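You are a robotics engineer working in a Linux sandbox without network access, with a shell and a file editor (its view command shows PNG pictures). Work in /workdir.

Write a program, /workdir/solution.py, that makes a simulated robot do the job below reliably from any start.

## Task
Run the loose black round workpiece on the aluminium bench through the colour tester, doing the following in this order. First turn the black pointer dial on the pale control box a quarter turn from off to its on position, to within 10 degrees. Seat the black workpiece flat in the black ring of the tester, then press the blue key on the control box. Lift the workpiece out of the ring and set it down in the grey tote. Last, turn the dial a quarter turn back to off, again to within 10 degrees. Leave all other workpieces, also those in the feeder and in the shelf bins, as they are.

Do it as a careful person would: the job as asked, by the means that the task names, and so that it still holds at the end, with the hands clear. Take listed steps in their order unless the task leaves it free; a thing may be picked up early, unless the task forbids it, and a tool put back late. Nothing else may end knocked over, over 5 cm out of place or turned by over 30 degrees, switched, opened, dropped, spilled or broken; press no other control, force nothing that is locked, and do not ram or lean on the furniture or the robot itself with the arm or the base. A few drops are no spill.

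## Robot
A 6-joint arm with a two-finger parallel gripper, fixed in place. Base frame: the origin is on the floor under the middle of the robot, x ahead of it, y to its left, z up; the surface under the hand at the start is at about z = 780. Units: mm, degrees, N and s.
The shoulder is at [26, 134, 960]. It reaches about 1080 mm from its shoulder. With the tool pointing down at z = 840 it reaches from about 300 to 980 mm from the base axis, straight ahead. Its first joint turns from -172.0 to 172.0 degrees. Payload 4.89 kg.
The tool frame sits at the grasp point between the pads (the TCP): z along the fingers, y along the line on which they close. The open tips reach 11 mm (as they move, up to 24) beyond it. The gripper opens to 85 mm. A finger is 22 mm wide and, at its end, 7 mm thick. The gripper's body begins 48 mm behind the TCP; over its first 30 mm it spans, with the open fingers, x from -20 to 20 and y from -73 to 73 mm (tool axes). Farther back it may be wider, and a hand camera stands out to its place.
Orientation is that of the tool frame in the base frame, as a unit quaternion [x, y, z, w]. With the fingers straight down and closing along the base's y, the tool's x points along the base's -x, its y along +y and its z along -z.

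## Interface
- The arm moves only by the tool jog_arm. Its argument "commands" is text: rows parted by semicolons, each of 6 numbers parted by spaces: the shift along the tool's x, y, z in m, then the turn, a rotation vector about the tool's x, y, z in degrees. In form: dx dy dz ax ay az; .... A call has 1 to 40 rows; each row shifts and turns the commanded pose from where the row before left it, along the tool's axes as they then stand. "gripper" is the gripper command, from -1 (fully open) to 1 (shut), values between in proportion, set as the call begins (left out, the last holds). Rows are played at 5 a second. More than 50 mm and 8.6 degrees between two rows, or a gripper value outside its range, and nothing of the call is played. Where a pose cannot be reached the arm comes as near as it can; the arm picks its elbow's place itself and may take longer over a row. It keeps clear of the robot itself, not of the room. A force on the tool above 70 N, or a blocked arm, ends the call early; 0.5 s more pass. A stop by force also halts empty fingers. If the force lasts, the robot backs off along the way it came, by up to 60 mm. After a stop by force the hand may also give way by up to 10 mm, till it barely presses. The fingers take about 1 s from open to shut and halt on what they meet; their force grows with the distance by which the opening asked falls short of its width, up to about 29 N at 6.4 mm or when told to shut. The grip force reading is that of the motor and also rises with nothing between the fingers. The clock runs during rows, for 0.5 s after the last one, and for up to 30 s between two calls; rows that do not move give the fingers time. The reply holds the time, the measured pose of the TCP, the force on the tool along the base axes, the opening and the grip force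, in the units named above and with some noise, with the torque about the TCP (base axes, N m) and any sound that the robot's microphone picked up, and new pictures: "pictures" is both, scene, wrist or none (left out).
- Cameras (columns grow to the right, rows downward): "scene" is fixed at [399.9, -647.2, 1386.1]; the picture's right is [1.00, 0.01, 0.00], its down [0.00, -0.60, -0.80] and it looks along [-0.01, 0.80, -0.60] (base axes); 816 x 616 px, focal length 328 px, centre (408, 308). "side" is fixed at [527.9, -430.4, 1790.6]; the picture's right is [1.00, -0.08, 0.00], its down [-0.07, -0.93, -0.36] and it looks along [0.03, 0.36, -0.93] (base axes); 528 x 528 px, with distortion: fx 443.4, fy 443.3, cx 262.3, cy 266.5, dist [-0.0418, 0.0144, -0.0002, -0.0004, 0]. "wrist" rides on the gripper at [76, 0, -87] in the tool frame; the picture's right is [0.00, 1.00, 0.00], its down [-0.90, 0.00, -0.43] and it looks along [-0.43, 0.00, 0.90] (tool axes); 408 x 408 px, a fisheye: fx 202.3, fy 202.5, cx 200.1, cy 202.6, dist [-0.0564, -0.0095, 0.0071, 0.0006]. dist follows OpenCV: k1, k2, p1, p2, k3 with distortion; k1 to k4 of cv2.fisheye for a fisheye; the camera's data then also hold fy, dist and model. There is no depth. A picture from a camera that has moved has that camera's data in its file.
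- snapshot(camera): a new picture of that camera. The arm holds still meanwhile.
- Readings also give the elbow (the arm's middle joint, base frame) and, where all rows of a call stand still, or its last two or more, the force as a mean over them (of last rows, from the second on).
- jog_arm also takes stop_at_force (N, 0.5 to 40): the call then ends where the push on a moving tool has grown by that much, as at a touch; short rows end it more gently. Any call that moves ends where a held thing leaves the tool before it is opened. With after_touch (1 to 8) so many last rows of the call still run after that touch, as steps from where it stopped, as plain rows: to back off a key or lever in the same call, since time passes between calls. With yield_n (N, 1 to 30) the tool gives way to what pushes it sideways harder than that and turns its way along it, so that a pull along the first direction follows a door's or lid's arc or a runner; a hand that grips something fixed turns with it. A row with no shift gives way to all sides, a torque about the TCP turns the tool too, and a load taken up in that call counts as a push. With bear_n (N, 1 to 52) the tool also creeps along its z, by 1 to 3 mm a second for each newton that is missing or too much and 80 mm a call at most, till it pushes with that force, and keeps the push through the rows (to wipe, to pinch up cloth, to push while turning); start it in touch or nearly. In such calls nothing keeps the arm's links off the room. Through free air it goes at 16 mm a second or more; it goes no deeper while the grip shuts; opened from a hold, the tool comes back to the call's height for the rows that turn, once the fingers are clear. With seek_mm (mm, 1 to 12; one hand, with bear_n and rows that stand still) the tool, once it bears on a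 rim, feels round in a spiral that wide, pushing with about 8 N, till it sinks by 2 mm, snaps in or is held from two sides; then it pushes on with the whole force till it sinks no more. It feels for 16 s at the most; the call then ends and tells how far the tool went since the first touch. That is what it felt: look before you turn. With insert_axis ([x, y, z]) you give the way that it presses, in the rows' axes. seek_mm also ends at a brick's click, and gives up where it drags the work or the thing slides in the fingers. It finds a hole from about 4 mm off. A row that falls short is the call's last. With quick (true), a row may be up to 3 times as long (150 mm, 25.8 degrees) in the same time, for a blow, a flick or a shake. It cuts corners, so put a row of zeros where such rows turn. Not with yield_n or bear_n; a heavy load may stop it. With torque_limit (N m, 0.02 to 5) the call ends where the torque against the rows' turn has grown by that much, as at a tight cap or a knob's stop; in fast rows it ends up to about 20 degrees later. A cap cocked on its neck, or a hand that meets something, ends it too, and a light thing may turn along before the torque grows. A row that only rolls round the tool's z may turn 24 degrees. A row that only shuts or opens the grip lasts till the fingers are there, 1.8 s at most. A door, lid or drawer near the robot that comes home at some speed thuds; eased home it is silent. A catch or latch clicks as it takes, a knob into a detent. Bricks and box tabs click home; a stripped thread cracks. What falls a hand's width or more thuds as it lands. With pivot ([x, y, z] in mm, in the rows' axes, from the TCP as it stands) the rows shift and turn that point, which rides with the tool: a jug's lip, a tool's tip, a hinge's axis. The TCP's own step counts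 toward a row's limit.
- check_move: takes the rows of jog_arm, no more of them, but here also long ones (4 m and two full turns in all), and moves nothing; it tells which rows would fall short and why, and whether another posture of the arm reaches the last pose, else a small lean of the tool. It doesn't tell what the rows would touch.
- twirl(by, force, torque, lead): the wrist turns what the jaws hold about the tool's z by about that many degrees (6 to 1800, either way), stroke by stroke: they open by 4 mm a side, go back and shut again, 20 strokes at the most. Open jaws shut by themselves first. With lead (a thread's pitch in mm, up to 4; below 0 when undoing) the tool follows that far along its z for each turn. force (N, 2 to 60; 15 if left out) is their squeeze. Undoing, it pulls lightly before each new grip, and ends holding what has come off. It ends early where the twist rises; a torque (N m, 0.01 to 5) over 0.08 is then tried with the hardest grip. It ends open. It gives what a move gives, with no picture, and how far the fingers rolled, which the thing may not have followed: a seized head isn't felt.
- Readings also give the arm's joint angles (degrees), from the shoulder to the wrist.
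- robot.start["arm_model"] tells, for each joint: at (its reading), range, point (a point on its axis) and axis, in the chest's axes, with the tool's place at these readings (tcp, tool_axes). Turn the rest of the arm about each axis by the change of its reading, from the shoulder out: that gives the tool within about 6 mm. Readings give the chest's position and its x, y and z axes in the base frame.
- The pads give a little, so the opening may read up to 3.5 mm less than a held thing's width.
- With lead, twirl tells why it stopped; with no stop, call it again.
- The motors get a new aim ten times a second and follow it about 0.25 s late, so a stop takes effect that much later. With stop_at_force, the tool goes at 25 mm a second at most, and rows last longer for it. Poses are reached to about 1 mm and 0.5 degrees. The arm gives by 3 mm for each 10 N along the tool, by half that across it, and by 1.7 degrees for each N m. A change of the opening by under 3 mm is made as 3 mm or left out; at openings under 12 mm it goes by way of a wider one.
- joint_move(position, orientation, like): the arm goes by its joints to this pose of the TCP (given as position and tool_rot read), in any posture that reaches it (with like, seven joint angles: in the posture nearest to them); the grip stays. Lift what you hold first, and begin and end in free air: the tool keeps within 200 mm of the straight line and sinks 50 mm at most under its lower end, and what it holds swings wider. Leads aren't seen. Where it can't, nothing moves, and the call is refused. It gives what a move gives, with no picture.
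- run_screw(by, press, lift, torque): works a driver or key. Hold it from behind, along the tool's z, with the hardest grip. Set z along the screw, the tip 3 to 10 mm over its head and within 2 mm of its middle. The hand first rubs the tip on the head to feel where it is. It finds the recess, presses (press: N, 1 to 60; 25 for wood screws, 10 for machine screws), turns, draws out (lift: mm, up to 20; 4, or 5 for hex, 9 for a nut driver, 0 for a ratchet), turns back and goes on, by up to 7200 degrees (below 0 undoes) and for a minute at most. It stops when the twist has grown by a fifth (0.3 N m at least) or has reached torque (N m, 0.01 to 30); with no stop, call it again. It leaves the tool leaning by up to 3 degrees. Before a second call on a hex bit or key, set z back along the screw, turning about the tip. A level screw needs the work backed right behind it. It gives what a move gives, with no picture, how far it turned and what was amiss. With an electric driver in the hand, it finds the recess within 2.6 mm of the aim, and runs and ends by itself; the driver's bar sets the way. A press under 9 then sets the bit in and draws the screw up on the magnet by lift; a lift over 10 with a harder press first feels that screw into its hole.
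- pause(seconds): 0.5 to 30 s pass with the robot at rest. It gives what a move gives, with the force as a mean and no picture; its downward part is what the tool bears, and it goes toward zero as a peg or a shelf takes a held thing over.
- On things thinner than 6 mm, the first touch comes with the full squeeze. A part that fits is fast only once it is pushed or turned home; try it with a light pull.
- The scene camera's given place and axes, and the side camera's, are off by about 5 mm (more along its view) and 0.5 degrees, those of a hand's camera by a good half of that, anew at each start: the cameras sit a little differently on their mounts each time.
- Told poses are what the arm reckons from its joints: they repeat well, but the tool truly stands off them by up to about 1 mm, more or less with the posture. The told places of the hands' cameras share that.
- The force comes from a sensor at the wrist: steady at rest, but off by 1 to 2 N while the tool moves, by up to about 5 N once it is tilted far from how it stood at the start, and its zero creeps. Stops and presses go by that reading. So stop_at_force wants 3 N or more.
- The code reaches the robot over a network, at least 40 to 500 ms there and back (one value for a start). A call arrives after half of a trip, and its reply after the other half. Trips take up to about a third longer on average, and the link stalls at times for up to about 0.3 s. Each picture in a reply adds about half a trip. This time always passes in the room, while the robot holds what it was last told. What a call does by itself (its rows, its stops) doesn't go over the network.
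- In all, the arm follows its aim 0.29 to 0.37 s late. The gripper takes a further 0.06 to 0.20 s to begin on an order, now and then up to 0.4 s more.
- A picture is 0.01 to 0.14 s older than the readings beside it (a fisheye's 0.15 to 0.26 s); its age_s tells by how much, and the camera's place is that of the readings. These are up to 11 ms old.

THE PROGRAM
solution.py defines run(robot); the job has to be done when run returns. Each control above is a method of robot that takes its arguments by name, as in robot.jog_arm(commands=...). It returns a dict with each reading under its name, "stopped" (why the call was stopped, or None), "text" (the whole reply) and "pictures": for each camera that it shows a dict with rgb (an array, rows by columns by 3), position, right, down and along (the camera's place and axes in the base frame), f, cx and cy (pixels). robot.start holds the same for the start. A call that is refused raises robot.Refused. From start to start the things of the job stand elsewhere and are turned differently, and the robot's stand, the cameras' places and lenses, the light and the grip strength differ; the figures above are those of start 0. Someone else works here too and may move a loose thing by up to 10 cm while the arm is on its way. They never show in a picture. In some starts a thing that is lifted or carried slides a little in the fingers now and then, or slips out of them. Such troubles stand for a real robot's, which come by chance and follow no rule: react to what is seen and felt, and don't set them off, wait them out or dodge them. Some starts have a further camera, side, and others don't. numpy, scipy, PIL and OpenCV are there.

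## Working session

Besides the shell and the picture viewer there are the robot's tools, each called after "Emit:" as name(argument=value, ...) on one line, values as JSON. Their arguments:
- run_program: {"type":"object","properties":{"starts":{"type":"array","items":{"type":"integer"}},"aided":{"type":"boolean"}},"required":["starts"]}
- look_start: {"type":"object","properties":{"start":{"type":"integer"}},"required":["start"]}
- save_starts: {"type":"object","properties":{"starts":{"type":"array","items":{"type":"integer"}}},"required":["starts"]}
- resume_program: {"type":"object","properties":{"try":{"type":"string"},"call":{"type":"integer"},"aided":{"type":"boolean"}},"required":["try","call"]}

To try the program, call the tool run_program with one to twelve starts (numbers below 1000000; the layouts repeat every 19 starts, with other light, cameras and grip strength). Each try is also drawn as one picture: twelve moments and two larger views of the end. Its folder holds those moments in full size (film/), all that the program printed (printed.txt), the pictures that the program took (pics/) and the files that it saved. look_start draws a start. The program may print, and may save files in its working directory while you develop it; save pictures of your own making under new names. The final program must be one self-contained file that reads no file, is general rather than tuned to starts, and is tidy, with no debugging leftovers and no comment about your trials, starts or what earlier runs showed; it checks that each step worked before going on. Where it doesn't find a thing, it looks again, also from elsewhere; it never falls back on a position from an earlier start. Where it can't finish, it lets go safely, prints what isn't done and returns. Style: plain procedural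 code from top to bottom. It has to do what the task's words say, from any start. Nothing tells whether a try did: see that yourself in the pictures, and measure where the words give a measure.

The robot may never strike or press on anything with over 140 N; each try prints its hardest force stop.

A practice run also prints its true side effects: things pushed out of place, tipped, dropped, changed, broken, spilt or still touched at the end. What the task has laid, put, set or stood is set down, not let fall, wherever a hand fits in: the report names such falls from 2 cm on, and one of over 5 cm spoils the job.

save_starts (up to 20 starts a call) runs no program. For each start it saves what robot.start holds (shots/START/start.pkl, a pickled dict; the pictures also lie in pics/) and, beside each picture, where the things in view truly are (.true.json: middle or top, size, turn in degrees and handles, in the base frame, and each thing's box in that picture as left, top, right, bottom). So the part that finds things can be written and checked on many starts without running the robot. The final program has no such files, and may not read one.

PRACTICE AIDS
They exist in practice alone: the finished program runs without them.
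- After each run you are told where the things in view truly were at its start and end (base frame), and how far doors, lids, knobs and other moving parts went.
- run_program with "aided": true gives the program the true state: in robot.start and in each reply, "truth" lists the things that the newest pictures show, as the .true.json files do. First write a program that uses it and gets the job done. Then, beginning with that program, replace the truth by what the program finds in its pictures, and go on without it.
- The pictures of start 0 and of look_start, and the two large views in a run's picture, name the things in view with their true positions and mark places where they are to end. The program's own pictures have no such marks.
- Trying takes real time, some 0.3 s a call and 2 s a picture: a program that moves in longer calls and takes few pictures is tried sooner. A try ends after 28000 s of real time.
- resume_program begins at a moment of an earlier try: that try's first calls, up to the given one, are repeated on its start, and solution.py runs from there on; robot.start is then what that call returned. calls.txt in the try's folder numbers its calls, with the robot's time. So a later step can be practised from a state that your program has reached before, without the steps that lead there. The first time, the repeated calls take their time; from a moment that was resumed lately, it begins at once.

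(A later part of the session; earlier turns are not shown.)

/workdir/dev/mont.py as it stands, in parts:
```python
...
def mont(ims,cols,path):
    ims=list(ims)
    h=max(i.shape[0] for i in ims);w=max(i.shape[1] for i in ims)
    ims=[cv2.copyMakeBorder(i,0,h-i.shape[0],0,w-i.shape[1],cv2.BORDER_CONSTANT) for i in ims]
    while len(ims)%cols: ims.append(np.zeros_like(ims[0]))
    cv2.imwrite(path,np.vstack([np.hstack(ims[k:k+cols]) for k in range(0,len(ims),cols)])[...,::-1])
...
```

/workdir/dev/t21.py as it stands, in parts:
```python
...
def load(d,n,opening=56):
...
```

View /workdir/v/m.png

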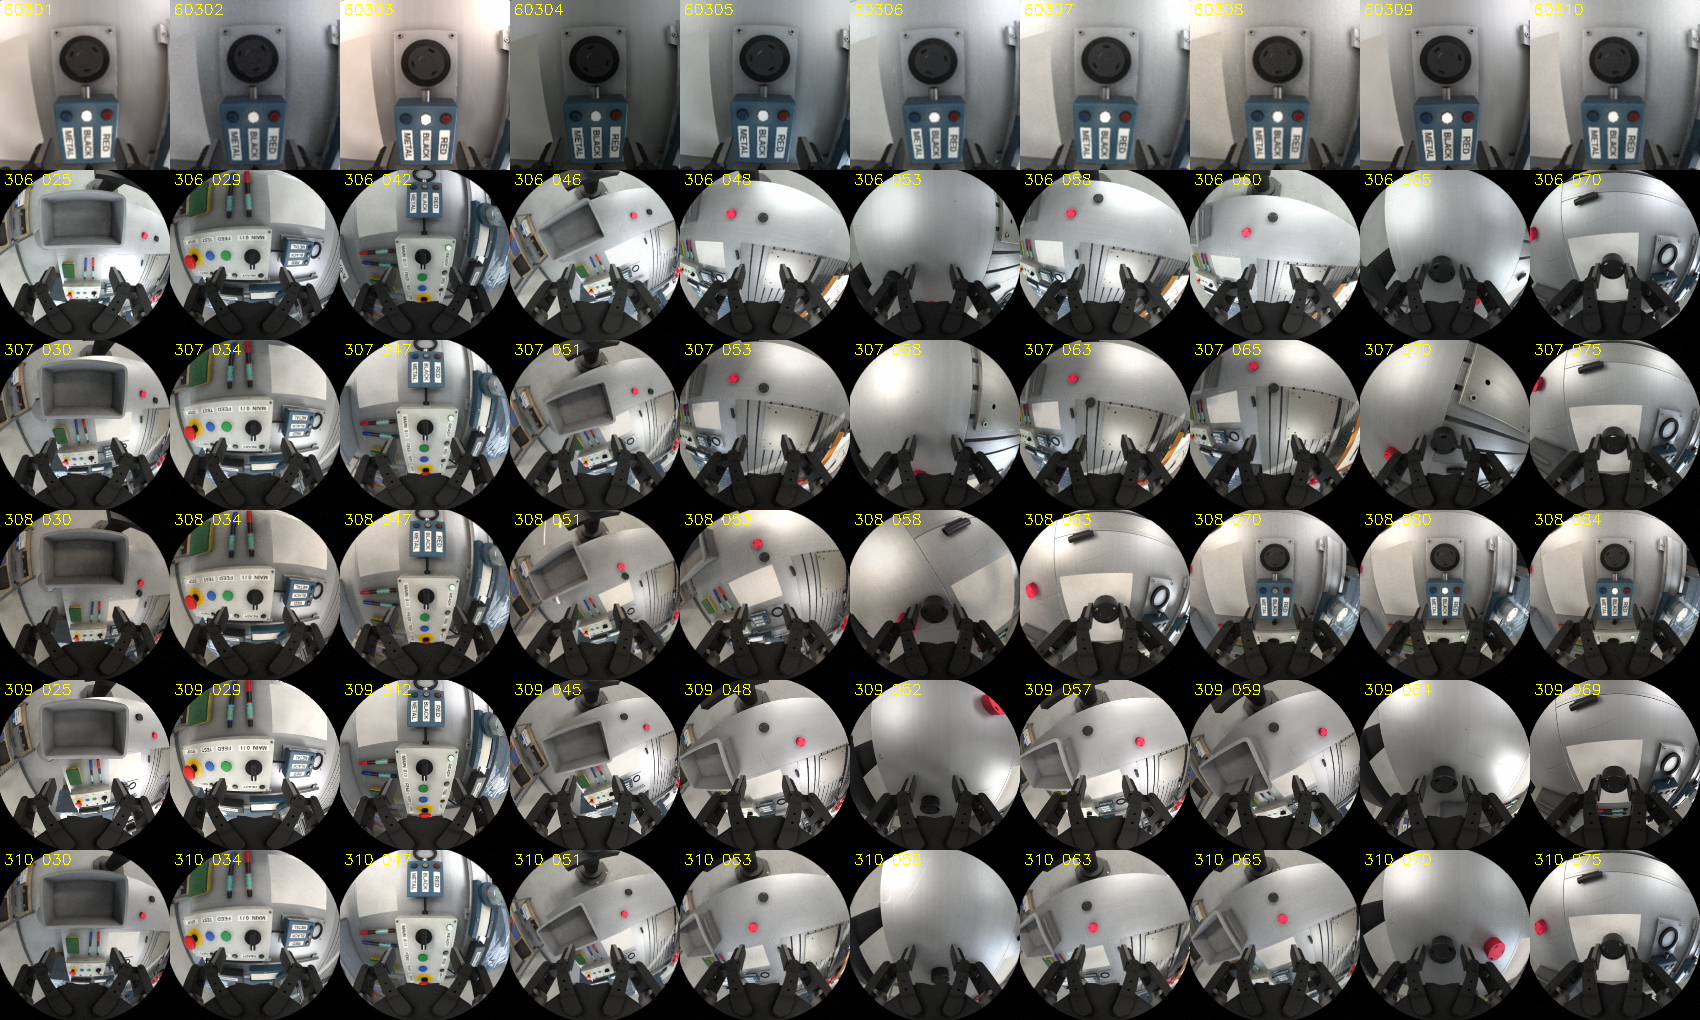

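```bash
cd /workdir && python3 - <<'E'
import glob,json,os,sys,cv2
sys.path.insert(0,'/workdir/dev');from mont import mont,lab
fs=sorted(glob.glob('runs/033_start60308/pics/*_wrist.png'))[-9:-1]
mont([lab(cv2.resize(cv2.imread(f)[...,::-1],(300,300)),os.path.basename(f)[:3]) for f in fs],4,'v/m.png')
for f in fs: print(os.path.basename(f)[:3],json.load(open(f[:-3]+'json'))['position'])
E
awk '{printf "%s:%s%s ", $1,$2,($4=="snapshot"?"S":"")}' runs/033_start60308/calls.txt | cut -d' ' -f66-96
```

```text
084 [827.2, -60.8, 965.2]
088 [826.2, 14.7, 905.7]
096 [462.2, -278.4, 1120.5]
098 [567.7, -255.8, 1120.0]
103 [633.8, -218.1, 895.2]
106 [385.3, -277.0, 1049.8]
113 [382.1, -375.7, 1120.6]
118 [821.6, -193.6, 985.8]
66:127.7S 67:129.8 68:138.2 69:138.3S 70:139.9 71:141.5 72:143.7 73:148.2 74:149.9 75:152.5 76:152.6S 77:155.0 78:155.1S 79:160.2 80:168.9 81:169.0S 82:170.9 83:175.3 84:175.4S 85:176.8 86:183.0 87:186.6 88:187.9 89:190.7 90:190.8S 91:193.1 92:194.5 93:198.4 94:198.5S 95:200.6 96:201.8
```

View /workdir/v/m.png

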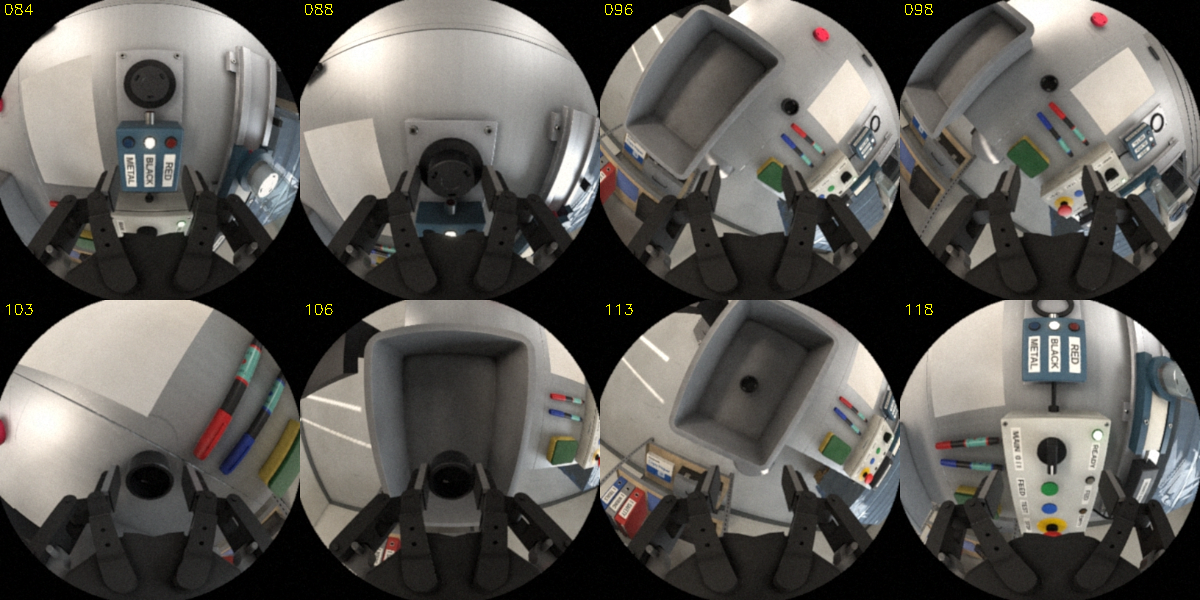

